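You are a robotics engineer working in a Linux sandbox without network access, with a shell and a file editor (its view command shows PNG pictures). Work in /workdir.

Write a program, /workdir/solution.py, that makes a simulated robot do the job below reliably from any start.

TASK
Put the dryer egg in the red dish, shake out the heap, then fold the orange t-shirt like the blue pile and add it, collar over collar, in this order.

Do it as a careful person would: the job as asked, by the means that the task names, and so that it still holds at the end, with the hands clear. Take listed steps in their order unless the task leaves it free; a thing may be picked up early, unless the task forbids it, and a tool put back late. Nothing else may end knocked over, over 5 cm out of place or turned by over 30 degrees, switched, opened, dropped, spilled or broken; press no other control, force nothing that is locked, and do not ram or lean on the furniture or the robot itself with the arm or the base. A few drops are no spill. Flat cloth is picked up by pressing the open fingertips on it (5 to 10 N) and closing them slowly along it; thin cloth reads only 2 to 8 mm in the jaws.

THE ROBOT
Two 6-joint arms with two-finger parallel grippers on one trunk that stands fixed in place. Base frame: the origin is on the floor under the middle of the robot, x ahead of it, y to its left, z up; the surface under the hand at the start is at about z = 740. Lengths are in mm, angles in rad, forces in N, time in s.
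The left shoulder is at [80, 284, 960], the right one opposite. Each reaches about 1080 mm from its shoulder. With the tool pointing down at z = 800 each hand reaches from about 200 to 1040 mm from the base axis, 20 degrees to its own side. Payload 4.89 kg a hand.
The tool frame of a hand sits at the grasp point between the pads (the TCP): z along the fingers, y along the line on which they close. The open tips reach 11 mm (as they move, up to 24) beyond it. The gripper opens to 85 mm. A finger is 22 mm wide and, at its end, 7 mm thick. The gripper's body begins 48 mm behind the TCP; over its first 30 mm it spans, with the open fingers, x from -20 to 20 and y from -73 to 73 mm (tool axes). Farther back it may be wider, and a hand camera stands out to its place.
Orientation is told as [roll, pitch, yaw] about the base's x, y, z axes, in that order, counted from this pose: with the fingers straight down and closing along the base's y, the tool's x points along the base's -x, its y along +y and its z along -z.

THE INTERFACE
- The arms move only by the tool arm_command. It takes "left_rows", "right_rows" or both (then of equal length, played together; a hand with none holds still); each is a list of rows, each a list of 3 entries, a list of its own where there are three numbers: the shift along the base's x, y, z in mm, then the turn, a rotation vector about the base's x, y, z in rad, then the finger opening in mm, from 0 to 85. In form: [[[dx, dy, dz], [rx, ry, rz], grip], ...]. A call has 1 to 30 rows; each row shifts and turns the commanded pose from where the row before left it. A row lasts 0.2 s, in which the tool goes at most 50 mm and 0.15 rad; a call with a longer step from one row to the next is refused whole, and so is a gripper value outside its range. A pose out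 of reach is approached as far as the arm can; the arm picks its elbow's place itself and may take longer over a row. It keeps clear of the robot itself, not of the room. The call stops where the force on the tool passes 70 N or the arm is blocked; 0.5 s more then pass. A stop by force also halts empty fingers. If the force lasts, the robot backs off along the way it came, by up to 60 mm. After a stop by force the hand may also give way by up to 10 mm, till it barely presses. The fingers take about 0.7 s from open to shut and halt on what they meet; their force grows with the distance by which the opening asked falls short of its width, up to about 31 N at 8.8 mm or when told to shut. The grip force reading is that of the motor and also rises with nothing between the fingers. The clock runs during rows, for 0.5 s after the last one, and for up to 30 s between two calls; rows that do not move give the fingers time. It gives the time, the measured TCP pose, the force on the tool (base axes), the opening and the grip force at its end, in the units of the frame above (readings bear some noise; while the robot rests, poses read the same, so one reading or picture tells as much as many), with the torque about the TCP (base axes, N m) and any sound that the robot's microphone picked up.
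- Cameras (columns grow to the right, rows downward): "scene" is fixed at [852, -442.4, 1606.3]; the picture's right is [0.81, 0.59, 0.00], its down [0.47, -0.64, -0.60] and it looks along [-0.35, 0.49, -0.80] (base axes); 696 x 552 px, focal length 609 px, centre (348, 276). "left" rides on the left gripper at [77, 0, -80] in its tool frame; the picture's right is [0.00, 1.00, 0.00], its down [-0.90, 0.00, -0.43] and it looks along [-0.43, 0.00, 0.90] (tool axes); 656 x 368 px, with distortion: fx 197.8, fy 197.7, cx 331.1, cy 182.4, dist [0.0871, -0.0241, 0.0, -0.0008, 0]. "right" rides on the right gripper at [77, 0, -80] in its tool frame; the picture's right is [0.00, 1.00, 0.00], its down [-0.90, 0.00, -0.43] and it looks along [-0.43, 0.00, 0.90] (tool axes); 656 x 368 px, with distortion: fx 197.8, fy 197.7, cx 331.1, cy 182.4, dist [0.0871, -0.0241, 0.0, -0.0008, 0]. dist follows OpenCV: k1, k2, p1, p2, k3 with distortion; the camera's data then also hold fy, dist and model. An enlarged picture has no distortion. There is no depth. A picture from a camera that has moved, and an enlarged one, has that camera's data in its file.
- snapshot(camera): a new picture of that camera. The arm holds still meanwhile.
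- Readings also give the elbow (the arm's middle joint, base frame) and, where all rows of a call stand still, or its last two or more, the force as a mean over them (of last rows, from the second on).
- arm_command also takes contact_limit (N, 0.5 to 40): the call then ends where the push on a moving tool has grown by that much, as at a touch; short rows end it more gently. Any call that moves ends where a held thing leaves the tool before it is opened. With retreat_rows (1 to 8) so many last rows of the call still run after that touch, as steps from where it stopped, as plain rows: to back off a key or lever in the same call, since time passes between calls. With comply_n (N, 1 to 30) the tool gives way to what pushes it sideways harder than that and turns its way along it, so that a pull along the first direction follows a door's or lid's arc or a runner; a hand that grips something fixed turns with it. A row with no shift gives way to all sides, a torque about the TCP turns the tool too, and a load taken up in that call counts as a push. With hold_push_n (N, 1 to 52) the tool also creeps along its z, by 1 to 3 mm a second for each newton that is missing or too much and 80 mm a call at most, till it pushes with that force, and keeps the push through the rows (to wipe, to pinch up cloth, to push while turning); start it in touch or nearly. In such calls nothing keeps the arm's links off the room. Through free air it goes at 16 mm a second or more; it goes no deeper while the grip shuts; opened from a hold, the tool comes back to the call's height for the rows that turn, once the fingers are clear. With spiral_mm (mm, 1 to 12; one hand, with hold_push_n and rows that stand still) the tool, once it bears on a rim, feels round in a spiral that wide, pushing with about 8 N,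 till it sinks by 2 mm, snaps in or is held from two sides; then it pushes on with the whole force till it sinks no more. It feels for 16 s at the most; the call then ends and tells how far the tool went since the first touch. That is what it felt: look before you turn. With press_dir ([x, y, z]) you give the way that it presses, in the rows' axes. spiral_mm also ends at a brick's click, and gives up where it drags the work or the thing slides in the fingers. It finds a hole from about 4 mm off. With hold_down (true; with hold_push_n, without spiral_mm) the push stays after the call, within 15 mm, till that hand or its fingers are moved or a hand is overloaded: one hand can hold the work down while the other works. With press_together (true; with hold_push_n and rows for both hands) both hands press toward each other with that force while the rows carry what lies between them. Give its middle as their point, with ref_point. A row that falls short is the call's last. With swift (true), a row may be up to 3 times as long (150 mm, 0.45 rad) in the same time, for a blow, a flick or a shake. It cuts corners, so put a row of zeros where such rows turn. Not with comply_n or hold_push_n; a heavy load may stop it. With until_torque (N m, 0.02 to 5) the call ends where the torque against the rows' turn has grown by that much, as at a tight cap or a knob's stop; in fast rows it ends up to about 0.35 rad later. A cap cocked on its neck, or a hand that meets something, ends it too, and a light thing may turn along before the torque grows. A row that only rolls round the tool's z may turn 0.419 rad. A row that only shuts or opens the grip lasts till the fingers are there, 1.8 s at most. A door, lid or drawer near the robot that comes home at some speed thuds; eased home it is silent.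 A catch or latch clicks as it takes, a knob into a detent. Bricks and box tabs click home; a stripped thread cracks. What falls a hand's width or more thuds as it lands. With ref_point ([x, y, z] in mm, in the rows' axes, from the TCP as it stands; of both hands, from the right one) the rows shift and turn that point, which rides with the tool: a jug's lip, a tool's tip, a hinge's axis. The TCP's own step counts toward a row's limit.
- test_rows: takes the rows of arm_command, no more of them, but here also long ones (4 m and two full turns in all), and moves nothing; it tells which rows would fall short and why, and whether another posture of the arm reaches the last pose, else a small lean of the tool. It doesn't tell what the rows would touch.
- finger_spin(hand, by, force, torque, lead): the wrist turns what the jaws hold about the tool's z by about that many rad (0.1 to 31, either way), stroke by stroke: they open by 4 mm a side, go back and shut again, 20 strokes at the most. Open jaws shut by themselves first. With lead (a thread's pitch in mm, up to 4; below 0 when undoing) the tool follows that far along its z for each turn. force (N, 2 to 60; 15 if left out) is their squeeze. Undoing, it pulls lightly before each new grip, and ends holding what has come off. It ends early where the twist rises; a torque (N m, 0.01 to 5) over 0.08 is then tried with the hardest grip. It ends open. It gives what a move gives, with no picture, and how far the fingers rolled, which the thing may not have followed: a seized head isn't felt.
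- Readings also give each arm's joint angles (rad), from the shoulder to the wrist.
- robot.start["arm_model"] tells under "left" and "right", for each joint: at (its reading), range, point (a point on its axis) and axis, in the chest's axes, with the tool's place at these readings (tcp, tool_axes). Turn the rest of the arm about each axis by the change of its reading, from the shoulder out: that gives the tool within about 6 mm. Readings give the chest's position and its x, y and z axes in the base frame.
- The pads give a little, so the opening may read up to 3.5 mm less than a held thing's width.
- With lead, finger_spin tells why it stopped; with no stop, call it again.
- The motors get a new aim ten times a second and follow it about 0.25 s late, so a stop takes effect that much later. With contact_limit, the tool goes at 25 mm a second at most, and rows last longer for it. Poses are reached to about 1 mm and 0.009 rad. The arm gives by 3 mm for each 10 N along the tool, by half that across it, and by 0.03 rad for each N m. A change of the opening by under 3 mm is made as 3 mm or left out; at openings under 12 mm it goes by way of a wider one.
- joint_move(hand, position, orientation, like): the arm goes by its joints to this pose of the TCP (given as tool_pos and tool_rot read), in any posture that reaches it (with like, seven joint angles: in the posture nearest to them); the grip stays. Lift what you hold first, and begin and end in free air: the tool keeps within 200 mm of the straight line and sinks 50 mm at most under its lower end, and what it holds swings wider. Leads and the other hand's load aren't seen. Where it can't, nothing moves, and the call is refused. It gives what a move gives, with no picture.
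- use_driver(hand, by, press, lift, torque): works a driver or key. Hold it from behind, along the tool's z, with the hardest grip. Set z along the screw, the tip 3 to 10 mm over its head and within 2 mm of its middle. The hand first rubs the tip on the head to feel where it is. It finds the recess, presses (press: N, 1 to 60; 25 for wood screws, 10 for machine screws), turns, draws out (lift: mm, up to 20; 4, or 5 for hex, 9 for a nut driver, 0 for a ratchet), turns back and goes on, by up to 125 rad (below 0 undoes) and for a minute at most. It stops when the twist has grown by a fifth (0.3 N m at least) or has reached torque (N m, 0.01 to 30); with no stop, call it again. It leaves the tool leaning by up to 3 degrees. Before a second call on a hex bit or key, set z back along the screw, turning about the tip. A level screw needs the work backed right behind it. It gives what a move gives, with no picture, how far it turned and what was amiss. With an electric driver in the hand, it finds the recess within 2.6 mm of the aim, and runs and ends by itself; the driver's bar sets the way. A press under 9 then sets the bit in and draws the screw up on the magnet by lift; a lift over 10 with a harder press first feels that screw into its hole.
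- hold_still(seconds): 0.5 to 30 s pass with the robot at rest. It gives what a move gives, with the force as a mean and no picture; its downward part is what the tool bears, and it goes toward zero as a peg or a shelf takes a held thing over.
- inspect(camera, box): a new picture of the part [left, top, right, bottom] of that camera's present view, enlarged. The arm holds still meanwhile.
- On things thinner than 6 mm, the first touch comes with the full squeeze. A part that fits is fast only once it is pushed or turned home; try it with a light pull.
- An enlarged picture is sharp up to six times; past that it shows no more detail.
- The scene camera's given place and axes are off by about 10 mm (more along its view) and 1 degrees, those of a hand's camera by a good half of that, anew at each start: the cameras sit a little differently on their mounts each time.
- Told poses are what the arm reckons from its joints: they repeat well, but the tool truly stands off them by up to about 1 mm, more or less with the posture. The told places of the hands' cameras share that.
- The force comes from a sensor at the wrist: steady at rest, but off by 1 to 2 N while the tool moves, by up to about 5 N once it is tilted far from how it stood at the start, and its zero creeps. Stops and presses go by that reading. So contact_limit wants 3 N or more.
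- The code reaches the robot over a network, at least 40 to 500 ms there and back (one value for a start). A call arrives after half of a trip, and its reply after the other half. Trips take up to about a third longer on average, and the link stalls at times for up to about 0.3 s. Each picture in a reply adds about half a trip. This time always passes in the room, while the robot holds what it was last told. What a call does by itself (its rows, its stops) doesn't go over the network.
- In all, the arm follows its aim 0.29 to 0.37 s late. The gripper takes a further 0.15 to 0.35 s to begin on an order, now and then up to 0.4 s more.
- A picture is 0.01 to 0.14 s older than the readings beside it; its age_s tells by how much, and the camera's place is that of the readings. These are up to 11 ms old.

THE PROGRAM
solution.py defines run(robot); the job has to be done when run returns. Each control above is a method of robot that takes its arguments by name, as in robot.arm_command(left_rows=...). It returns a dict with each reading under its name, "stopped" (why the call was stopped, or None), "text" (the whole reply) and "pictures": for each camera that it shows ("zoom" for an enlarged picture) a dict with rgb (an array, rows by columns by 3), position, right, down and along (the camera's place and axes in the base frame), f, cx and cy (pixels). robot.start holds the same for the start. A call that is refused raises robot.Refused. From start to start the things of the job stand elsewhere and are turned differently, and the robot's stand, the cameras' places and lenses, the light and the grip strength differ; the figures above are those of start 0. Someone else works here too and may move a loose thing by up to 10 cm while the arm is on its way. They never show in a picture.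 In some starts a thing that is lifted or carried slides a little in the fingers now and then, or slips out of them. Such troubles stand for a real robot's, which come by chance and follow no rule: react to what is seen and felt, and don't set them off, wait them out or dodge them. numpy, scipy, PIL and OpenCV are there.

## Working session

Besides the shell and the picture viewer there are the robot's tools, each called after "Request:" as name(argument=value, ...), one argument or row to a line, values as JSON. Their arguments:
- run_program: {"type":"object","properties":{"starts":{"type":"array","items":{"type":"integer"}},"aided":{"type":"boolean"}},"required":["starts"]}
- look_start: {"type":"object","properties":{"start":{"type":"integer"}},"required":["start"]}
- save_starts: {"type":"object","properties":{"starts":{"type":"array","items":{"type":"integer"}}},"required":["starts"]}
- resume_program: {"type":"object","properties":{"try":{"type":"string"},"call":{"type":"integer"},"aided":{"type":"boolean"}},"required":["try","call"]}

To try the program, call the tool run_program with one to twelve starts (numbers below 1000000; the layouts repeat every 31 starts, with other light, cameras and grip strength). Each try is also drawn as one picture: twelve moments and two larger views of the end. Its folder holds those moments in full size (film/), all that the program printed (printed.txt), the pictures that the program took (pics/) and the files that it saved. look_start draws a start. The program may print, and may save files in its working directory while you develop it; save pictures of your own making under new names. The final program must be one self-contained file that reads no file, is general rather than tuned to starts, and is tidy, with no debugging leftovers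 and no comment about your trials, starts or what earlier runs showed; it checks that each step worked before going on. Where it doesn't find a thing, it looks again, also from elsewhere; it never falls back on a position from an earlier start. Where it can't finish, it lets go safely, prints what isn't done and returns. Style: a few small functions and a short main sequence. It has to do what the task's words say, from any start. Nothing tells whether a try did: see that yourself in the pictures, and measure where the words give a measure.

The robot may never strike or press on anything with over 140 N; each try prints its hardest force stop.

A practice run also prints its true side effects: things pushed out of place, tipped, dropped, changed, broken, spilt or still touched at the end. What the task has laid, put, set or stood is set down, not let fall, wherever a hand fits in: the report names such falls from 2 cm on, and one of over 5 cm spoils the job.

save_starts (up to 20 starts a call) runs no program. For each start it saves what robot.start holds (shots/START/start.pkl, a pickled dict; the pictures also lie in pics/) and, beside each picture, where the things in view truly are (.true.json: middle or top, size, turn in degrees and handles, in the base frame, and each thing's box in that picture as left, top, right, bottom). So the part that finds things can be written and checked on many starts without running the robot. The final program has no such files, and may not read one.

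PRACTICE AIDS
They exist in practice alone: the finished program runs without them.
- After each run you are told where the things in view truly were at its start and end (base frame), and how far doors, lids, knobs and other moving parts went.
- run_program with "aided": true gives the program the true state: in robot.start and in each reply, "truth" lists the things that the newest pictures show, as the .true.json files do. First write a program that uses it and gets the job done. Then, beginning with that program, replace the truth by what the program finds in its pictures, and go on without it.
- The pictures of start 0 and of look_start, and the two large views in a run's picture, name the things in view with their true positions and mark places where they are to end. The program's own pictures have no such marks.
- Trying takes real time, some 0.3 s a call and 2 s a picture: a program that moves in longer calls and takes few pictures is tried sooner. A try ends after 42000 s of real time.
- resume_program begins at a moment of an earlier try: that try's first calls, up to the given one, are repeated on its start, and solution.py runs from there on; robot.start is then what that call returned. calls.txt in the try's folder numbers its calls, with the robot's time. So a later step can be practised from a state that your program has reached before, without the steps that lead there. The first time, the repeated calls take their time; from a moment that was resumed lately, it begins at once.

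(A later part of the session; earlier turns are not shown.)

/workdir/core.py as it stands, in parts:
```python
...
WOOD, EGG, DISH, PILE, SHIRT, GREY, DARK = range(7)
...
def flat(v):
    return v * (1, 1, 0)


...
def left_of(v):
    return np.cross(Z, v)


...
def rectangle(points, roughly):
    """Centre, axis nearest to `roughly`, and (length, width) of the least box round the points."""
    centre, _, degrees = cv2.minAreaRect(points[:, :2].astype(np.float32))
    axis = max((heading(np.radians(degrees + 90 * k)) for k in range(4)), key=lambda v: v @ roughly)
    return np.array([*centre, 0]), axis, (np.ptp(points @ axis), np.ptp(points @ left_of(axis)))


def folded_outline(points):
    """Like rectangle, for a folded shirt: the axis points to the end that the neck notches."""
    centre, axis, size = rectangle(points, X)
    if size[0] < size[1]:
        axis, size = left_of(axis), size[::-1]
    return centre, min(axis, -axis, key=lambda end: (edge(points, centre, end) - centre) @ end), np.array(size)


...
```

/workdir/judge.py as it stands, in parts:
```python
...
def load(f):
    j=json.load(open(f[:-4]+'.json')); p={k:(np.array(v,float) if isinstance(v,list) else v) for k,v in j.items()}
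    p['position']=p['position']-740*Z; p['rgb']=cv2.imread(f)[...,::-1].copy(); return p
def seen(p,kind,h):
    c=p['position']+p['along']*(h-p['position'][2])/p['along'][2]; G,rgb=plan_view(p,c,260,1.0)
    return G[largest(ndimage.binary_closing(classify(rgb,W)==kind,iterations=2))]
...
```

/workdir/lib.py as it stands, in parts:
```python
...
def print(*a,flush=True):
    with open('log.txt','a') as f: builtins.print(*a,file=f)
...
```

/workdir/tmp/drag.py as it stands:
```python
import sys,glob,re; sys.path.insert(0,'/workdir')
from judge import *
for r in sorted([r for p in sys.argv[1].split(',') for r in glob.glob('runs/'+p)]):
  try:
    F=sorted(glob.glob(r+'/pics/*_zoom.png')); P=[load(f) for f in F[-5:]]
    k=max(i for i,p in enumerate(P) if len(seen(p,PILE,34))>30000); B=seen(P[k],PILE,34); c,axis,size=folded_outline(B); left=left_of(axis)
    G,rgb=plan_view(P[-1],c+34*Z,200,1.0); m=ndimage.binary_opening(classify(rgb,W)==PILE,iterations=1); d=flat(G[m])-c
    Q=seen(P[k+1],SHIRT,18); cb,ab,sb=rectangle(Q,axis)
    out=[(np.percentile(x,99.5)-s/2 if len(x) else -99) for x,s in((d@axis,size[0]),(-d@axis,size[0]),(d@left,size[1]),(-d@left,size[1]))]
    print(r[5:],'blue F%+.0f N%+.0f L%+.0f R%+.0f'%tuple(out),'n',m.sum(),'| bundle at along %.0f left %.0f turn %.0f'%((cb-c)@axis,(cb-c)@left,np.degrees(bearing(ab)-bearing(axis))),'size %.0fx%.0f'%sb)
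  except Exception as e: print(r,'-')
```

```bash
cd /workdir && python judge.py '062_*' 300 6 b; python tmp/turns.py '062_*' | tail -16; python tmp/drag.py '062_*' | cut -d'|' -f1
```

```text
062_start500 pile 219x178 -0x+7 +1d fill 0.92 F-6 N+0 L+1 R+3 stick [9, 1, 2, 3] fold_in_half: the edge could not be lifted
062_start501 pile 214x173 -19x+3 -1d fill 0.91 F-10 N-13 L+3 R-2 stick [6, 2, 2, 7] 
062_start502 pile 220x179 -4x-6 -1d fill 0.91 F-2 N-11 L-4 R-6 stick [12, 2, 1, 3] 
062_start503 pile 223x181 -7x-15 +3d fill 0.93 F-7 N-2 L-10 R-4 stick [7, 1, 4, 1] 
062_start504 pile 218x177 -11x-5 -3d fill 0.92 F-6 N-10 L-2 R+1 stick [8, 1, 2, 2] 
062_start505 pile 219x178 -5x-8 -0d fill 0.89 F-5 N-7 L-9 R-2 stick [13, 1, 3, 4] 
062_start506 pile 215x174 -1x+0 +4d fill 0.89 F-6 N+2 L-3 R+1 stick [14, 1, 2, 6] 
062_start507 pile 224x182 -5x+12 +3d fill 0.91 F-7 N+3 L+4 R+7 stick [9, 1, 2, 5] spread: the collar is pleated or tucked under
062_start508 pile 215x174 -9x+4 +2d fill 0.91 F-9 N-2 L-2 R+2 stick [11, 1, 3, 3] 
062_start509 pile 220x179 -11x+13 +2d fill 0.85 F-8 N-9 L+17 R-9 stick [17, 1, 8, 6] 
062_start510 pile 222x180 -13x+10 +2d fill 0.90 F-6 N-11 L+5 R-2 stick [7, 1, 1, 10] 
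062_start511 pile 220x179 -4x+4 +1d fill 0.89 F-11 N+1 L-1 R+0 stick [15, 1, 3, 2] 
062_start500 pile -2 +0 -1 | bundle -1 +1 -1 | end +1 +0 +1 | edge offs N-2 L+2 R-3 | centroid -4 -1 | from -152
062_start501 pile -2 +1 -2 | bundle -2 -0 +0 | end +0 -2 -6 | edge offs N+12 L+3 R+5 | centroid +3 +4 | from -58
062_start502 pile -2 +2 -1 | bundle +1 -1 +0 | end +2 -1 -1 | edge offs N+10 L-1 R+5 | centroid +5 +2 | from -162
062_start503 pile -2 +1 -1 | bundle -0 -1 -4 | end +5 +2 +4 | edge offs N+3 L-11 R+6 | centroid -1 -2 | from -16
062_start504 pile -2 +1 -2 | bundle -2 +0 +1 | end -1 -6 -4 | edge offs N+8 L-4 R+1 | centroid +0 -1 | from -207
062_start505 pile -2 +1 -1 | bundle +0 +1 +1 | end +2 +0 -1 | edge offs N+6 L-8 R+2 | centroid -1 -2 | from -60
062_start506 pile -2 +0 -2 | bundle -0 +1 -2 | end +4 +6 +1 | edge offs N-2 L-5 R-1 | centroid -6 -4 | from 2
062_start507 pile -1 +1 -1 | bundle +1 -1 -1 | end +5 +4 +1 | edge offs N-2 L+4 R-8 | centroid -5 -2 | from 115
062_start508 pile -2 +2 -1 | bundle -2 -1 -2 | end +4 +3 -1 | edge offs N+2 L-1 R-3 | centroid -3 -3 | from 29
062_start509 pile -2 +1 -1 | bundle -2 +0 -1 | end +4 +4 -4 | edge offs N+10 L+14 R+9 | centroid +1 +13 | from -18
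062_start510 pile -2 +1 -2 | bundle -1 +2 +1 | end +2 +1 -4 | edge offs N+10 L+7 R+4 | centroid +4 +6 | from 16
062_start511 pile -2 +0 -2 | bundle -1 -0 -0 | end +1 -3 +1 | edge offs N-3 L-2 R-2 | centroid -9 -2 | from 142
[ -1.9   1.   -1.4  -0.8   0.2  -0.8   2.4   0.8  -1.1   4.4  -0.2   1.3
  -1.2   0.7 -30.7]
[  0.2   0.5   0.2   1.1   1.    1.5   2.    3.2   2.7   5.3   6.4   4.6
   4.1   4.8 101.2]
062_start500 blue F-99 N-99 L-99 R-99 n 0 
062_start501 blue F-1 N+0 L-13 R-3 n 1439 
062_start502 blue F-211 N-0 L-58 R-18 n 617 
062_start503 blue F-21 N+0 L-4 R-1 n 450 
062_start504 blue F-4 N+0 L-1 R-26 n 421 
062_start505 blue F-215 N+0 L-123 R-27 n 42 
062_start506 blue F+0 N-24 L-2 R-134 n 330 
062_start507 blue F-99 N-99 L-99 R-99 n 0 
062_start508 blue F-1 N-1 L-29 R-26 n 79 
062_start509 blue F-1 N-1 L-40 R-2 n 1298 
062_start510 blue F-209 N-0 L-55 R-11 n 735 
062_start511 blue F+0 N-207 L-27 R-40 n 223 
```

View /workdir/tmp/v.png

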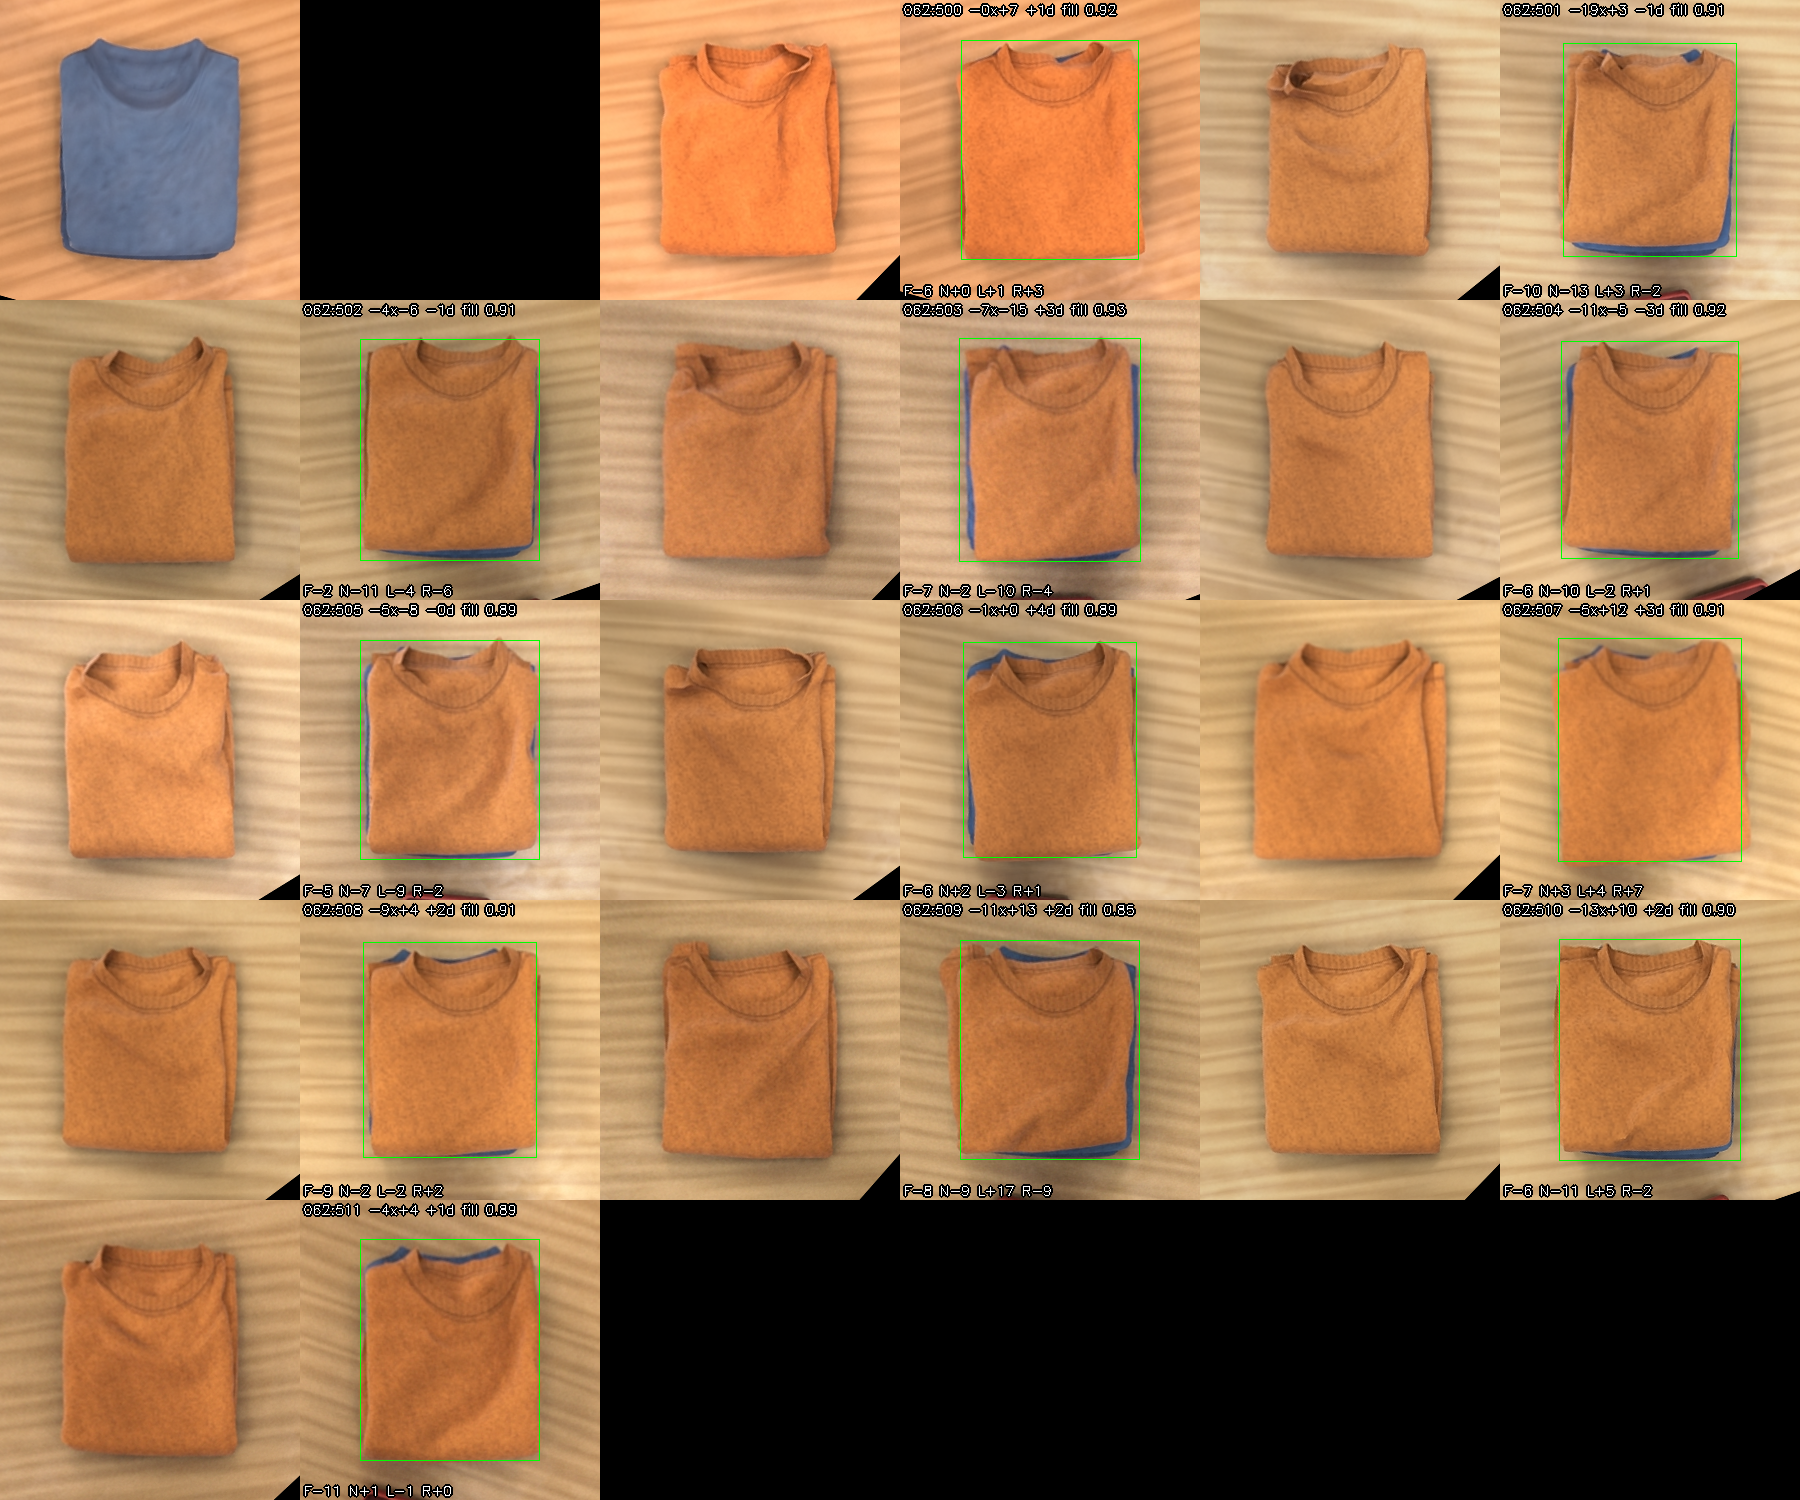

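Request:
run_program(
  starts=[512,513,514,515,516,517,518,519,520,521,522,523],
)

```text
start 512: the program ran to its end; ended at 317 s after 142 calls; force stops 0; side effects: none; picture: runs/063_start512/film.png
truly, at the start (base frame, mm): dryer egg middle [556.0, -88.0, 761.0], turned 172.0 degrees; egg dish top [619.0, -312.0, 745.0], turned -87.0 degrees; orange t-shirt middle [802.0, 325.0, 770.0], its own corners (two of the hem, then the upper outer ends) [[769.0, 318.0, 748.0], [793.0, 308.0, 741.0], [848.0, 232.0, 741.0], [788.0, 428.0, 742.0]], the middle of its top edge [847.0, 336.0, 742.0], 21% lying open; red dish middle [619.0, -312.0, 755.0], turned -87.0 degrees; folded blue t-shirt middle [825.0, -322.0, 771.0], turned -87.0 degrees; folded blue t-shirt middle [825.0, -317.0, 750.0], turned -90.0 degrees
truly, at the end (base frame, mm): dryer egg middle [629.0, -313.0, 766.0], turned 127.0 degrees; egg dish top [619.0, -312.0, 745.0], turned -87.0 degrees; orange t-shirt middle [813.0, -328.0, 797.0], its own corners (two of the hem, then the upper outer ends) [[916.0, -293.0, 794.0], [894.0, -322.0, 793.0], [815.0, -276.0, 790.0], [832.0, -380.0, 795.0]], the middle of its top edge [912.0, -330.0, 788.0], 24% lying open

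start 513: the program ran to its end; ended at 298 s after 143 calls; force stops 0; side effects: none; picture: runs/063_start513/film.png
truly, at the start (base frame, mm): dryer egg middle [576.0, -86.0, 761.0], turned 155.0 degrees; egg dish top [595.0, -330.0, 745.0], turned -85.0 degrees; orange t-shirt middle [705.0, 393.0, 771.0], its own corners (two of the hem, then the upper outer ends) [[675.0, 378.0, 748.0], [701.0, 375.0, 741.0], [774.0, 316.0, 741.0], [665.0, 489.0, 742.0]], the middle of its top edge [746.0, 416.0, 742.0], 21% lying open; red dish middle [595.0, -330.0, 755.0], turned -85.0 degrees; folded blue t-shirt middle [820.0, -335.0, 771.0], turned -99.0 degrees; folded blue t-shirt middle [818.0, -337.0, 750.0], turned -102.0 degrees
truly, at the end (base frame, mm): dryer egg middle [596.0, -327.0, 766.0], turned 130.0 degrees; egg dish top [595.0, -330.0, 745.0], turned -85.0 degrees; orange t-shirt middle [809.0, -328.0, 797.0], its own corners (two of the hem, then the upper outer ends) [[907.0, -313.0, 790.0], [895.0, -365.0, 800.0], [808.0, -281.0, 792.0], [821.0, -382.0, 796.0]], the middle of its top edge [908.0, -356.0, 790.0], 24% lying open

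start 514: the program ran to its end; ended at 269 s after 143 calls; force stops 0; side effects: none; picture: runs/063_start514/film.png
truly, at the start (base frame, mm): dryer egg middle [308.0, -200.0, 761.0], turned -176.0 degrees; egg dish top [362.0, -381.0, 745.0], turned -86.0 degrees; orange t-shirt middle [475.0, 325.0, 771.0], its own corners (two of the hem, then the upper outer ends) [[451.0, 301.0, 748.0], [477.0, 306.0, 741.0], [564.0, 270.0, 741.0], [410.0, 405.0, 742.0]], the middle of its top edge [509.0, 358.0, 742.0], 22% lying open; folded blue t-shirt middle [577.0, -372.0, 771.0], turned -101.0 degrees; folded blue t-shirt middle [575.0, -373.0, 750.0], turned -104.0 degrees; red dish middle [362.0, -381.0, 755.0], turned -86.0 degrees
truly, at the end (base frame, mm): dryer egg middle [360.0, -384.0, 766.0], turned -134.0 degrees; egg dish top [362.0, -381.0, 745.0], turned -86.0 degrees; orange t-shirt middle [560.0, -371.0, 797.0], its own corners (two of the hem, then the upper outer ends) [[674.0, -358.0, 792.0], [648.0, -391.0, 798.0], [571.0, -326.0, 790.0], [550.0, -403.0, 794.0]], the middle of its top edge [656.0, -394.0, 800.0], 24% lying open; red dish middle [362.0, -381.0, 755.0], turned -86.0 degrees; folded blue t-shirt middle [577.0, -372.0, 771.0], turned -101.0 degrees

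start 515: the program ran to its end; ended at 282 s after 144 calls; force stops 0; side effects: none; picture: runs/063_start515/film.png
truly, at the start (base frame, mm): dryer egg middle [479.0, -169.0, 761.0], turned 167.0 degrees; egg dish top [443.0, -345.0, 745.0], turned -97.0 degrees; orange t-shirt middle [636.0, 341.0, 771.0], its own corners (two of the hem, then the upper outer ends) [[606.0, 327.0, 748.0], [632.0, 323.0, 741.0], [703.0, 261.0, 741.0], [599.0, 438.0, 742.0]], the middle of its top edge [678.0, 363.0, 742.0], 22% lying open; folded blue t-shirt middle [662.0, -342.0, 771.0], turned -104.0 degrees; red dish middle [443.0, -345.0, 755.0], turned -97.0 degrees; folded blue t-shirt middle [660.0, -340.0, 750.0], turned -107.0 degrees
truly, at the end (base frame, mm): dryer egg middle [443.0, -341.0, 766.0], turned -154.0 degrees; egg dish top [443.0, -345.0, 745.0], turned -97.0 degrees; orange t-shirt middle [650.0, -337.0, 797.0], its own corners (two of the hem, then the upper outer ends) [[757.0, -337.0, 792.0], [744.0, -386.0, 794.0], [645.0, -291.0, 794.0], [646.0, -356.0, 795.0]], the middle of its top edge [744.0, -366.0, 789.0], 24% lying open; red dish middle [443.0, -345.0, 755.0], turned -97.0 degrees

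start 516: the program ran to its end; ended at 287 s after 140 calls; force stops 0; side effects: none; picture: runs/063_start516/film.png
truly, at the start (base frame, mm): dryer egg middle [461.0, -55.0, 761.0], turned 166.0 degrees; egg dish top [490.0, -281.0, 745.0], turned -84.0 degrees; orange t-shirt middle [696.0, 413.0, 771.0], its own corners (two of the hem, then the upper outer ends) [[664.0, 401.0, 748.0], [690.0, 395.0, 741.0], [756.0, 328.0, 741.0], [667.0, 513.0, 742.0]], the middle of its top edge [740.0, 431.0, 742.0], 21% lying open; red dish middle [490.0, -281.0, 755.0], turned -84.0 degrees; folded blue t-shirt middle [704.0, -270.0, 771.0], turned -87.0 degrees; folded blue t-shirt middle [703.0, -266.0, 750.0], turned -90.0 degrees
truly, at the end (base frame, mm): dryer egg middle [492.0, -279.0, 766.0], turned 135.0 degrees; egg dish top [490.0, -281.0, 745.0], turned -84.0 degrees; orange t-shirt middle [684.0, -268.0, 796.0], its own corners (two of the hem, then the upper outer ends) [[782.0, -245.0, 795.0], [786.0, -289.0, 795.0], [655.0, -235.0, 791.0], [697.0, -315.0, 795.0]], the middle of its top edge [788.0, -275.0, 796.0], 25% lying open

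start 517: the program ran to its end; ended at 264 s after 139 calls; force stops 0; side effects: none; picture: runs/063_start517/film.png
truly, at the start (base frame, mm): dryer egg middle [444.0, -198.0, 761.0], turned 180.0 degrees; egg dish top [432.0, -337.0, 745.0], turned -101.0 degrees; orange t-shirt middle [659.0, 303.0, 771.0], its own corners (two of the hem, then the upper outer ends) [[629.0, 288.0, 748.0], [656.0, 285.0, 741.0], [729.0, 226.0, 741.0], [619.0, 399.0, 742.0]], the middle of its top edge [700.0, 326.0, 742.0], 21% lying open; folded blue t-shirt middle [666.0, -356.0, 771.0], turned -97.0 degrees; red dish middle [432.0, -337.0, 755.0], turned -101.0 degrees; folded blue t-shirt middle [664.0, -359.0, 750.0], turned -100.0 degrees
truly, at the end (base frame, mm): dryer egg middle [436.0, -337.0, 766.0], turned -150.0 degrees; egg dish top [432.0, -337.0, 745.0], turned -101.0 degrees; orange t-shirt middle [651.0, -349.0, 796.0], its own corners (two of the hem, then the upper outer ends) [[750.0, -323.0, 794.0], [738.0, -383.0, 789.0], [649.0, -305.0, 790.0], [654.0, -382.0, 795.0]], the middle of its top edge [757.0, -370.0, 784.0], 24% lying open; red dish middle [432.0, -337.0, 755.0], turned -101.0 degrees

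start 518: the program ran to its end; ended at 323 s after 172 calls; force stops 0; side effects: none; picture: runs/063_start518/film.png
truly, at the start (base frame, mm): dryer egg middle [394.0, -102.0, 761.0], turned 161.0 degrees; egg dish top [388.0, -282.0, 745.0], turned -79.0 degrees; orange t-shirt middle [523.0, 337.0, 770.0], its own corners (two of the hem, then the upper outer ends) [[490.0, 335.0, 748.0], [512.0, 321.0, 741.0], [555.0, 238.0, 741.0], [526.0, 441.0, 742.0]], the middle of its top edge [570.0, 341.0, 742.0], 22% lying open; folded blue t-shirt middle [617.0, -315.0, 771.0], turned -74.0 degrees; folded blue t-shirt middle [616.0, -306.0, 750.0], turned -77.0 degrees; red dish middle [388.0, -282.0, 755.0], turned -79.0 degrees
truly, at the end (base frame, mm): dryer egg middle [396.0, -283.0, 766.0], turned 136.0 degrees; egg dish top [388.0, -282.0, 745.0], turned -79.0 degrees; orange t-shirt middle [597.0, -304.0, 796.0], its own corners (two of the hem, then the upper outer ends) [[682.0, -245.0, 790.0], [692.0, -291.0, 791.0], [590.0, -296.0, 793.0], [594.0, -271.0, 790.0]], the middle of its top edge [700.0, -289.0, 793.0], 25% lying open; red dish middle [388.0, -282.0, 755.0], turned -79.0 degrees
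spread: the collar is pleated or tucked under

start 519: the program ran to its end; ended at 271 s after 145 calls; force stops 0; side effects: none; picture: runs/063_start519/film.png
truly, at the start (base frame, mm): dryer egg middle [419.0, -21.0, 761.0], turned 165.0 degrees; egg dish top [426.0, -204.0, 745.0], turned -96.0 degrees; orange t-shirt middle [655.0, 466.0, 771.0], its own corners (two of the hem, then the upper outer ends) [[623.0, 456.0, 748.0], [648.0, 448.0, 741.0], [710.0, 378.0, 741.0], [632.0, 567.0, 742.0]], the middle of its top edge [699.0, 481.0, 742.0], 21% lying open; folded blue t-shirt middle [669.0, -216.0, 771.0], turned -101.0 degrees; folded blue t-shirt middle [667.0, -216.0, 750.0], turned -104.0 degrees; red dish middle [426.0, -204.0, 755.0], turned -96.0 degrees
truly, at the end (base frame, mm): dryer egg middle [433.0, -204.0, 766.0], turned 127.0 degrees; egg dish top [426.0, -204.0, 745.0], turned -96.0 degrees; orange t-shirt middle [659.0, -215.0, 795.0], its own corners (two of the hem, then the upper outer ends) [[763.0, -208.0, 792.0], [742.0, -247.0, 791.0], [716.0, -149.0, 792.0], [662.0, -281.0, 796.0]], the middle of its top edge [763.0, -238.0, 787.0], 24% lying open

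start 520: the program ran to its end; ended at 316 s after 138 calls; force stops 0; side effects: none; picture: runs/063_start520/film.png
truly, at the start (base frame, mm): dryer egg middle [421.0, -286.0, 761.0], turned 170.0 degrees; egg dish top [463.0, -440.0, 745.0], turned -86.0 degrees; orange t-shirt middle [642.0, 183.0, 770.0], its own corners (two of the hem, then the upper outer ends) [[609.0, 179.0, 748.0], [633.0, 167.0, 741.0], [681.0, 86.0, 741.0], [637.0, 287.0, 742.0]], the middle of its top edge [689.0, 190.0, 742.0], 22% lying open; folded blue t-shirt middle [665.0, -483.0, 771.0], turned -89.0 degrees; folded blue t-shirt middle [663.0, -480.0, 750.0], turned -92.0 degrees; red dish middle [463.0, -440.0, 755.0], turned -86.0 degrees
truly, at the end (base frame, mm): dryer egg middle [471.0, -440.0, 766.0], turned 136.0 degrees; egg dish top [463.0, -440.0, 745.0], turned -86.0 degrees; orange t-shirt middle [643.0, -479.0, 796.0], its own corners (two of the hem, then the upper outer ends) [[737.0, -425.0, 791.0], [733.0, -488.0, 790.0], [625.0, -417.0, 790.0], [648.0, -514.0, 796.0]], the middle of its top edge [750.0, -485.0, 783.0], 25% lying open; red dish middle [463.0, -440.0, 755.0], turned -86.0 degrees

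start 521: the program ran to its end; ended at 281 s after 141 calls; force stops 0; side effects: none; picture: runs/063_start521/film.png
truly, at the start (base frame, mm): dryer egg middle [619.0, -230.0, 761.0], turned 175.0 degrees; egg dish top [583.0, -400.0, 745.0], turned -88.0 degrees; orange t-shirt middle [704.0, 238.0, 770.0], its own corners (two of the hem, then the upper outer ends) [[671.0, 239.0, 748.0], [692.0, 223.0, 741.0], [727.0, 136.0, 741.0], [716.0, 341.0, 742.0]], the middle of its top edge [751.0, 238.0, 742.0], 21% lying open; red dish middle [583.0, -400.0, 755.0], turned -88.0 degrees
truly, at the end (base frame, mm): dryer egg middle [585.0, -399.0, 766.0], turned -140.0 degrees; egg dish top [583.0, -400.0, 745.0], turned -88.0 degrees; orange t-shirt middle [792.0, -417.0, 797.0], its own corners (two of the hem, then the upper outer ends) [[869.0, -375.0, 807.0], [873.0, -409.0, 795.0], [818.0, -367.0, 790.0], [800.0, -440.0, 794.0]], the middle of its top edge [892.0, -408.0, 792.0], 24% lying open; red dish middle [583.0, -400.0, 755.0], turned -88.0 degrees

start 522: the program ran to its end; ended at 276 s after 140 calls; force stops 0; side effects: none; picture: runs/063_start522/film.png
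truly, at the start (base frame, mm): dryer egg middle [403.0, -102.0, 761.0], turned 134.0 degrees; egg dish top [391.0, -281.0, 745.0], turned -96.0 degrees; orange t-shirt middle [511.0, 288.0, 770.0], its own corners (two of the hem, then the upper outer ends) [[478.0, 290.0, 748.0], [498.0, 274.0, 741.0], [530.0, 186.0, 741.0], [526.0, 391.0, 742.0]], the middle of its top edge [558.0, 286.0, 742.0], 21% lying open; folded blue t-shirt middle [628.0, -320.0, 771.0], turned -111.0 degrees; folded blue t-shirt middle [626.0, -313.0, 750.0], turned -114.0 degrees; red dish middle [391.0, -281.0, 755.0], turned -96.0 degrees
truly, at the end (base frame, mm): dryer egg middle [394.0, -281.0, 766.0], turned 122.0 degrees; egg dish top [391.0, -281.0, 745.0], turned -96.0 degrees; orange t-shirt middle [626.0, -312.0, 795.0], its own corners (two of the hem, then the upper outer ends) [[724.0, -322.0, 791.0], [700.0, -356.0, 790.0], [655.0, -273.0, 792.0], [628.0, -359.0, 795.0]], the middle of its top edge [721.0, -361.0, 785.0], 26% lying open; red dish middle [391.0, -281.0, 755.0], turned -96.0 degrees

start 523: the program ran to its end; ended at 276 s after 144 calls; force stops 0; side effects: none; picture: runs/063_start523/film.png
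truly, at the start (base frame, mm): dryer egg middle [587.0, -36.0, 761.0], turned -178.0 degrees; egg dish top [585.0, -213.0, 745.0], turned -92.0 degrees; orange t-shirt middle [719.0, 433.0, 770.0], its own corners (two of the hem, then the upper outer ends) [[686.0, 427.0, 748.0], [710.0, 416.0, 741.0], [763.0, 339.0, 741.0], [707.0, 536.0, 742.0]], the middle of its top edge [765.0, 443.0, 742.0], 21% lying open; red dish middle [585.0, -213.0, 755.0], turned -92.0 degrees; folded blue t-shirt middle [818.0, -212.0, 771.0], turned -87.0 degrees; folded blue t-shirt middle [817.0, -207.0, 750.0], turned -90.0 degrees
truly, at the end (base frame, mm): dryer egg middle [580.0, -211.0, 766.0], turned -147.0 degrees; egg dish top [585.0, -213.0, 745.0], turned -92.0 degrees; orange t-shirt middle [804.0, -208.0, 796.0], its own corners (two of the hem, then the upper outer ends) [[913.0, -180.0, 793.0], [899.0, -209.0, 792.0], [823.0, -149.0, 794.0], [810.0, -248.0, 794.0]], the middle of its top edge [907.0, -200.0, 792.0], 23% lying open
```

```bash
cd /workdir && cmp core.py solution.py && echo same && python judge.py '063_*' 300 6 b; python tmp/drag.py '063_*'
```

```text
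same
063_start512 pile 220x179 -7x-9 -0d fill 0.91 F-8 N-4 L-15 R+3 stick [9, 3, 1, 2] 
063_start513 pile 218x177 -14x+5 -0d fill 0.90 F-10 N-11 L+7 R-5 stick [8, 3, 2, 2] 
063_start514 pile 218x177 -7x-5 +0d fill 0.92 F-10 N-2 L-7 R-2 stick [7, 1, 4, 2] 
063_start515 pile 222x180 -6x+2 +2d fill 0.86 F-6 N-6 L-2 R-3 stick [14, 4, 1, 8] 
063_start516 pile 213x173 -13x+8 +4d fill 0.90 F-11 N-2 L+2 R-1 stick [7, 1, 3, 4] 
063_start517 pile 220x178 -6x-1 +2d fill 0.89 F-8 N-2 L+3 R-5 stick [12, 4, 2, 3] 
063_start518 pile 216x175 -3x-2 +1d fill 0.90 F-7 N-3 L+10 R-15 stick [16, 1, 1, 3] spread: the collar is pleated or tucked under
063_start519 pile 218x177 +4x-0 +0d fill 0.86 F+2 N-7 L-5 R-1 stick [17, 3, 1, 8] 
063_start520 pile 226x183 -2x+2 +6d fill 0.88 F-7 N+7 L+7 R+2 stick [19, 2, 4, 2] 
063_start521 pile 216x176 -7x-4 +3d fill 0.91 F-7 N-3 L-5 R-1 stick [8, 2, 1, 3] 
063_start522 pile 214x174 -7x+6 -2d fill 0.90 F-2 N-15 L+9 R-2 stick [9, 4, 1, 4] 
063_start523 pile 224x181 -7x-13 -1d fill 0.93 F-8 N-6 L-3 R-12 stick [6, 3, 1, 3] 
063_start512 blue F-1 N+0 L-1 R-15 n 1281 | bundle at along -86 left 379 turn 2 size 213x170
063_start513 blue F-20 N-0 L-55 R-1 n 1195 | bundle at along -137 left 366 turn -1 size 214x178
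063_start514 blue F+0 N-183 L-1 R-40 n 132 | bundle at along -12 left 388 turn 11 size 205x169
063_start515 blue F-201 N+0 L-78 R-6 n 944 | bundle at along -28 left 357 turn 6 size 211x177
063_start516 blue F+1 N-1 L-31 R-21 n 182 | bundle at along 9 left 353 turn -14 size 200x173
063_start517 blue F-5 N-0 L-22 R-2 n 613 | bundle at along -11 left 382 turn 0 size 215x175
063_start518 blue F-17 N-35 L-162 R-1 n 881 | bundle at along 170 left 367 turn -20 size 207x174
063_start519 blue F-206 N-0 L-78 R-13 n 441 | bundle at along -74 left 349 turn 8 size 215x173
063_start520 blue F-1 N-176 L-4 R-1 n 885 | bundle at along 59 left 503 turn -4 size 222x185
063_start521 blue F-203 N+0 L-103 R-8 n 384 | bundle at along -65 left 456 turn -5 size 205x167
063_start522 blue F-193 N-0 L-29 R-6 n 1419 | bundle at along -86 left 376 turn 20 size 208x176
063_start523 blue F-22 N-0 L-123 R-1 n 674 | bundle at along -65 left 373 turn -11 size 212x173
```

View /workdir/tmp/v.png

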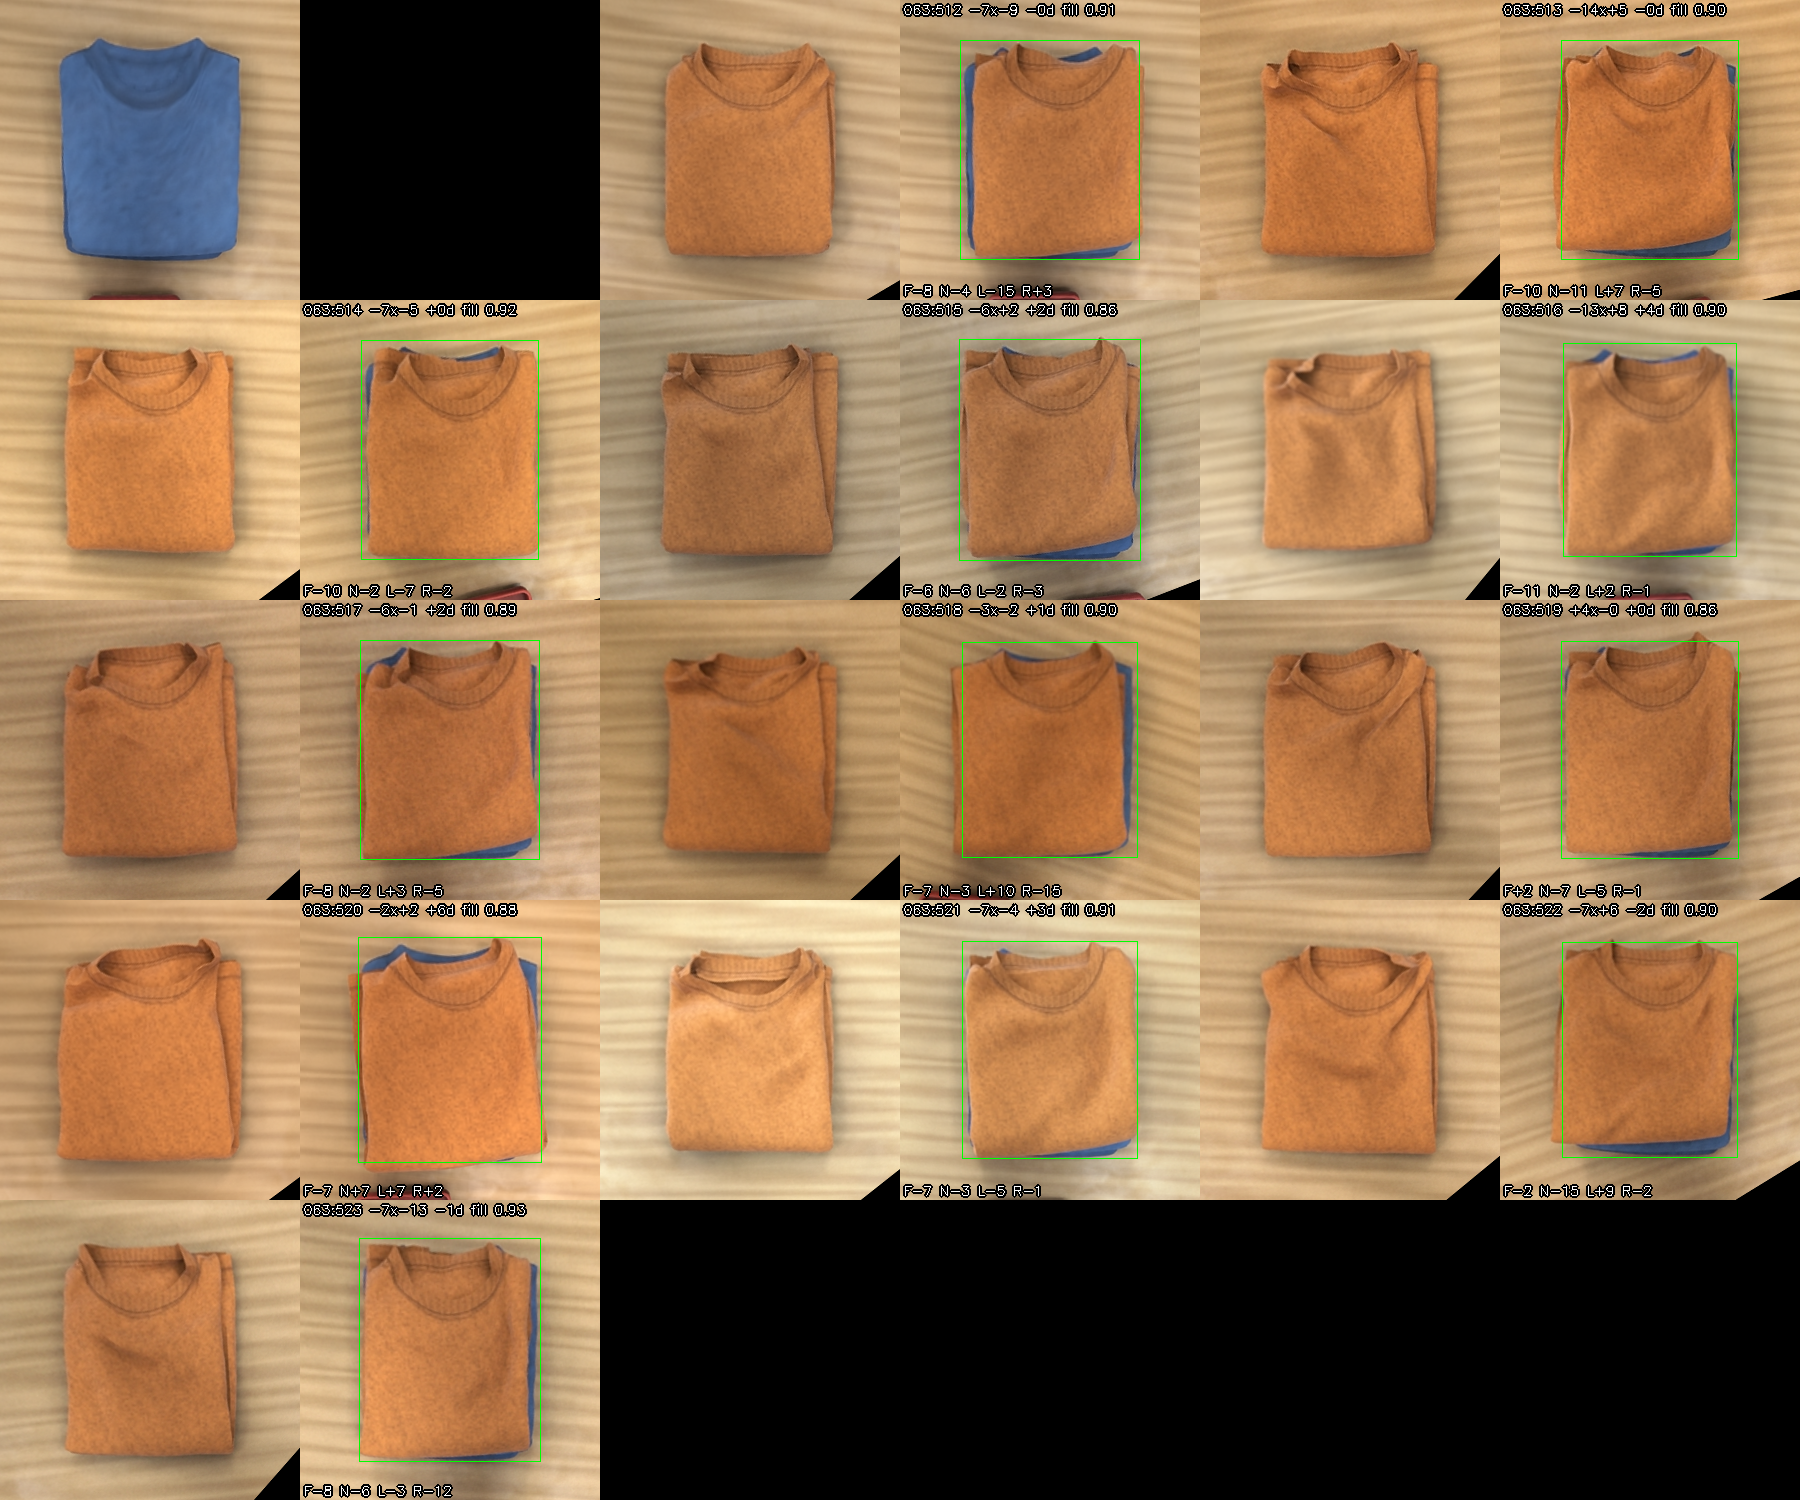

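```bash
cd /workdir && cat judge.py && ls -d */ | head -30 && ls tries 2>/dev/null | tail -14
```

```text
"""python judge.py RUNS SIZE COLS : pile before, bundle and result from the program's own pictures, in the pile's frame"""
import sys,glob,json,cv2,re; sys.path.insert(0,'/workdir')
from core import *
W=np.array([.19,.31])
def load(f):
    j=json.load(open(f[:-4]+'.json')); p={k:(np.array(v,float) if isinstance(v,list) else v) for k,v in j.items()}
    p['position']=p['position']-740*Z; p['rgb']=cv2.imread(f)[...,::-1].copy(); return p
def seen(p,kind,h):
    c=p['position']+p['along']*(h-p['position'][2])/p['along'][2]; G,rgb=plan_view(p,c,260,1.0)
    return G[largest(ndimage.binary_closing(classify(rgb,W)==kind,iterations=2))]
def view(p,c,axis,h,S,half=150):
    t=np.linspace(half,-half,S); return colours(p,flat(c)+h*Z+t[:,None,None]*axis+t[None,:,None]*left_of(axis))
def label(im,t,y): cv2.putText(im,t,(3,y),0,0.45,(0,0,0),3); cv2.putText(im,t,(3,y),0,0.45,(255,255,255),1)
if __name__=='__main__':
    S,n=int(sys.argv[2]),int(sys.argv[3]); L=[]
    for r in sorted([r for p in sys.argv[1].split(',') for r in glob.glob('runs/'+p)],key=lambda f:[int(x) for x in re.findall(r'\d+',f)]):
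        F=sorted(glob.glob(r+'/pics/*_zoom.png')); P=[load(f) for f in F[-10:]]
        k=max(i for i,p in enumerate(P) if len(seen(p,PILE,34))>30000); B=seen(P[k],PILE,34); c,axis,size=folded_outline(B); left=left_of(axis)
        O=seen(P[-1],SHIRT,54); d=flat(O)-c; u,v=d@axis,d@left
        out=[np.percentile(x,99.8)-s/2 for x,s in((u,size[0]),(-u,size[0]),(v,size[1]),(-v,size[1]))]
        ce,ax,sz=rectangle(O,axis); a,b=(flat(O)-ce)@ax,(flat(O)-ce)@left_of(ax)
        def stick(x,y):
            e=np.array([x[(y>t)&(y<t+6)].max() for t in np.arange(np.percentile(y,12),np.percentile(y,88),6)]); return x.max()-np.median(e)
        st=[stick(a,b),stick(-a,b),stick(b,a),stick(-b,a)]
        t1=f"{sz[0]-size[0]:+.0f}x{sz[1]-size[1]:+.0f} {np.degrees(bearing(ax)-bearing(axis)):+.0f}d fill {len(O)/sz[0]/sz[1]:.2f}"; t2="F%+.0f N%+.0f L%+.0f R%+.0f"%tuple(out)
        print(r[5:],f'pile {size[0]:.0f}x{size[1]:.0f}',t1,t2,'stick',np.round(st).astype(int).tolist(),open(r+'/printed.txt').read().strip()[:150])
        ims=[view(P[-1],c,axis,54,S)]
        if len(sys.argv)>4:
            Q=seen(P[k+1],SHIRT,18); cb,ab,_=rectangle(Q,axis); ims.insert(0,view(P[k+1],cb,ab,18,S))
        if not L: L.append(view(P[k],c,axis,34,S)); L+=[L[0]*0]*(len(ims)-1)
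        q=S/300; cv2.rectangle(ims[-1],(int(S/2-size[1]/2*q),int(S/2-size[0]/2*q)),(int(S/2+size[1]/2*q),int(S/2+size[0]/2*q)),(0,255,0),1)
        label(ims[-1],r[5:].replace('_start',':')+' '+t1,14); label(ims[-1],t2,S-5); L+=ims
    while len(L)%n: L.append(L[0]*0)
    cv2.imwrite('tmp/v.png',np.vstack([np.hstack(L[i:i+n]) for i in range(0,len(L),n)])[...,::-1])
__pycache__/
pics/
runs/
shots/
start0/
tmp/
```

```bash
cd /workdir && cat > tmp/bluestick.py <<'E'
import sys,glob; sys.path.insert(0,'/workdir')
from judge import *
def sticks(O,axis):
    ce,ax,sz=rectangle(O,axis); a,b=(flat(O)-ce)@ax,(flat(O)-ce)@left_of(ax)
    e=np.array([a[(b>t)&(b<t+6)].max() for t in np.arange(np.percentile(b,2),np.percentile(b,98),6)])
    return a.max()-np.median(e)
for r in sorted(glob.glob('runs/'+sys.argv[1])):
    F=sorted(glob.glob(r+'/pics/*_zoom.png')); P=[load(f) for f in F[-10:]]
    k=max(i for i,p in enumerate(P) if len(seen(p,PILE,34))>30000); B=seen(P[k],PILE,34); c,axis,size=folded_outline(B)
    O=seen(P[-1],SHIRT,54); d=flat(O)-c; u,v=d@axis,d@left_of(axis)
    out=[x.max()-s/2 for x,s in((u,size[0]),(-u,size[0]),(v,size[1]),(-v,size[1]))]
    print(r[5:],'collar point: blue %.0f orange %.0f'%(sticks(B,axis),sticks(O,axis)),'| farthest point past the pile F N L R',np.round(out).astype(int).tolist())
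E
python tmp/bluestick.py '06[23]_*'; python judge.py '063_start519,063_start520,063_start521' 500 4 b >/dev/null
```

```text
062_start500 collar point: blue 9 orange 10 | farthest point past the pile F N L R [-1, 2, 4, 6]
062_start501 collar point: blue 9 orange 5 | farthest point past the pile F N L R [-8, -12, 4, 0]
062_start502 collar point: blue 9 orange 12 | farthest point past the pile F N L R [5, -10, -2, -2]
062_start503 collar point: blue 9 orange 7 | farthest point past the pile F N L R [0, -1, -6, -1]
062_start504 collar point: blue 9 orange 7 | farthest point past the pile F N L R [0, -8, 0, 3]
062_start505 collar point: blue 9 orange 14 | farthest point past the pile F N L R [1, -6, -7, 0]
062_start506 collar point: blue 9 orange 14 | farthest point past the pile F N L R [1, 4, 0, 4]
062_start507 collar point: blue 9 orange 9 | farthest point past the pile F N L R [-3, 5, 6, 9]
062_start508 collar point: blue 9 orange 11 | farthest point past the pile F N L R [-4, -1, -1, 4]
062_start509 collar point: blue 9 orange 16 | farthest point past the pile F N L R [-5, -6, 21, -6]
062_start510 collar point: blue 9 orange 7 | farthest point past the pile F N L R [-1, -9, 6, 1]
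062_start511 collar point: blue 8 orange 16 | farthest point past the pile F N L R [-5, 3, 1, 2]
063_start512 collar point: blue 8 orange 8 | farthest point past the pile F N L R [-4, -3, -13, 4]
063_start513 collar point: blue 9 orange 8 | farthest point past the pile F N L R [-5, -9, 9, -3]
063_start514 collar point: blue 9 orange 6 | farthest point past the pile F N L R [-7, 0, -5, 0]
063_start515 collar point: blue 9 orange 12 | farthest point past the pile F N L R [1, -4, 0, 0]
063_start516 collar point: blue 8 orange 7 | farthest point past the pile F N L R [-5, -1, 4, 0]
063_start517 collar point: blue 9 orange 12 | farthest point past the pile F N L R [-1, 1, 5, -2]
063_start518 collar point: blue 8 orange 16 | farthest point past the pile F N L R [0, -1, 12, -12]
063_start519 collar point: blue 9 orange 17 | farthest point past the pile F N L R [9, -5, -3, 3]
063_start520 collar point: blue 9 orange 19 | farthest point past the pile F N L R [-1, 9, 10, 5]
063_start521 collar point: blue 9 orange 8 | farthest point past the pile F N L R [-1, 0, -3, 1]
063_start522 collar point: blue 9 orange 10 | farthest point past the pile F N L R [3, -13, 12, 1]
063_start523 collar point: blue 9 orange 6 | farthest point past the pile F N L R [-5, -4, -1, -10]
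```

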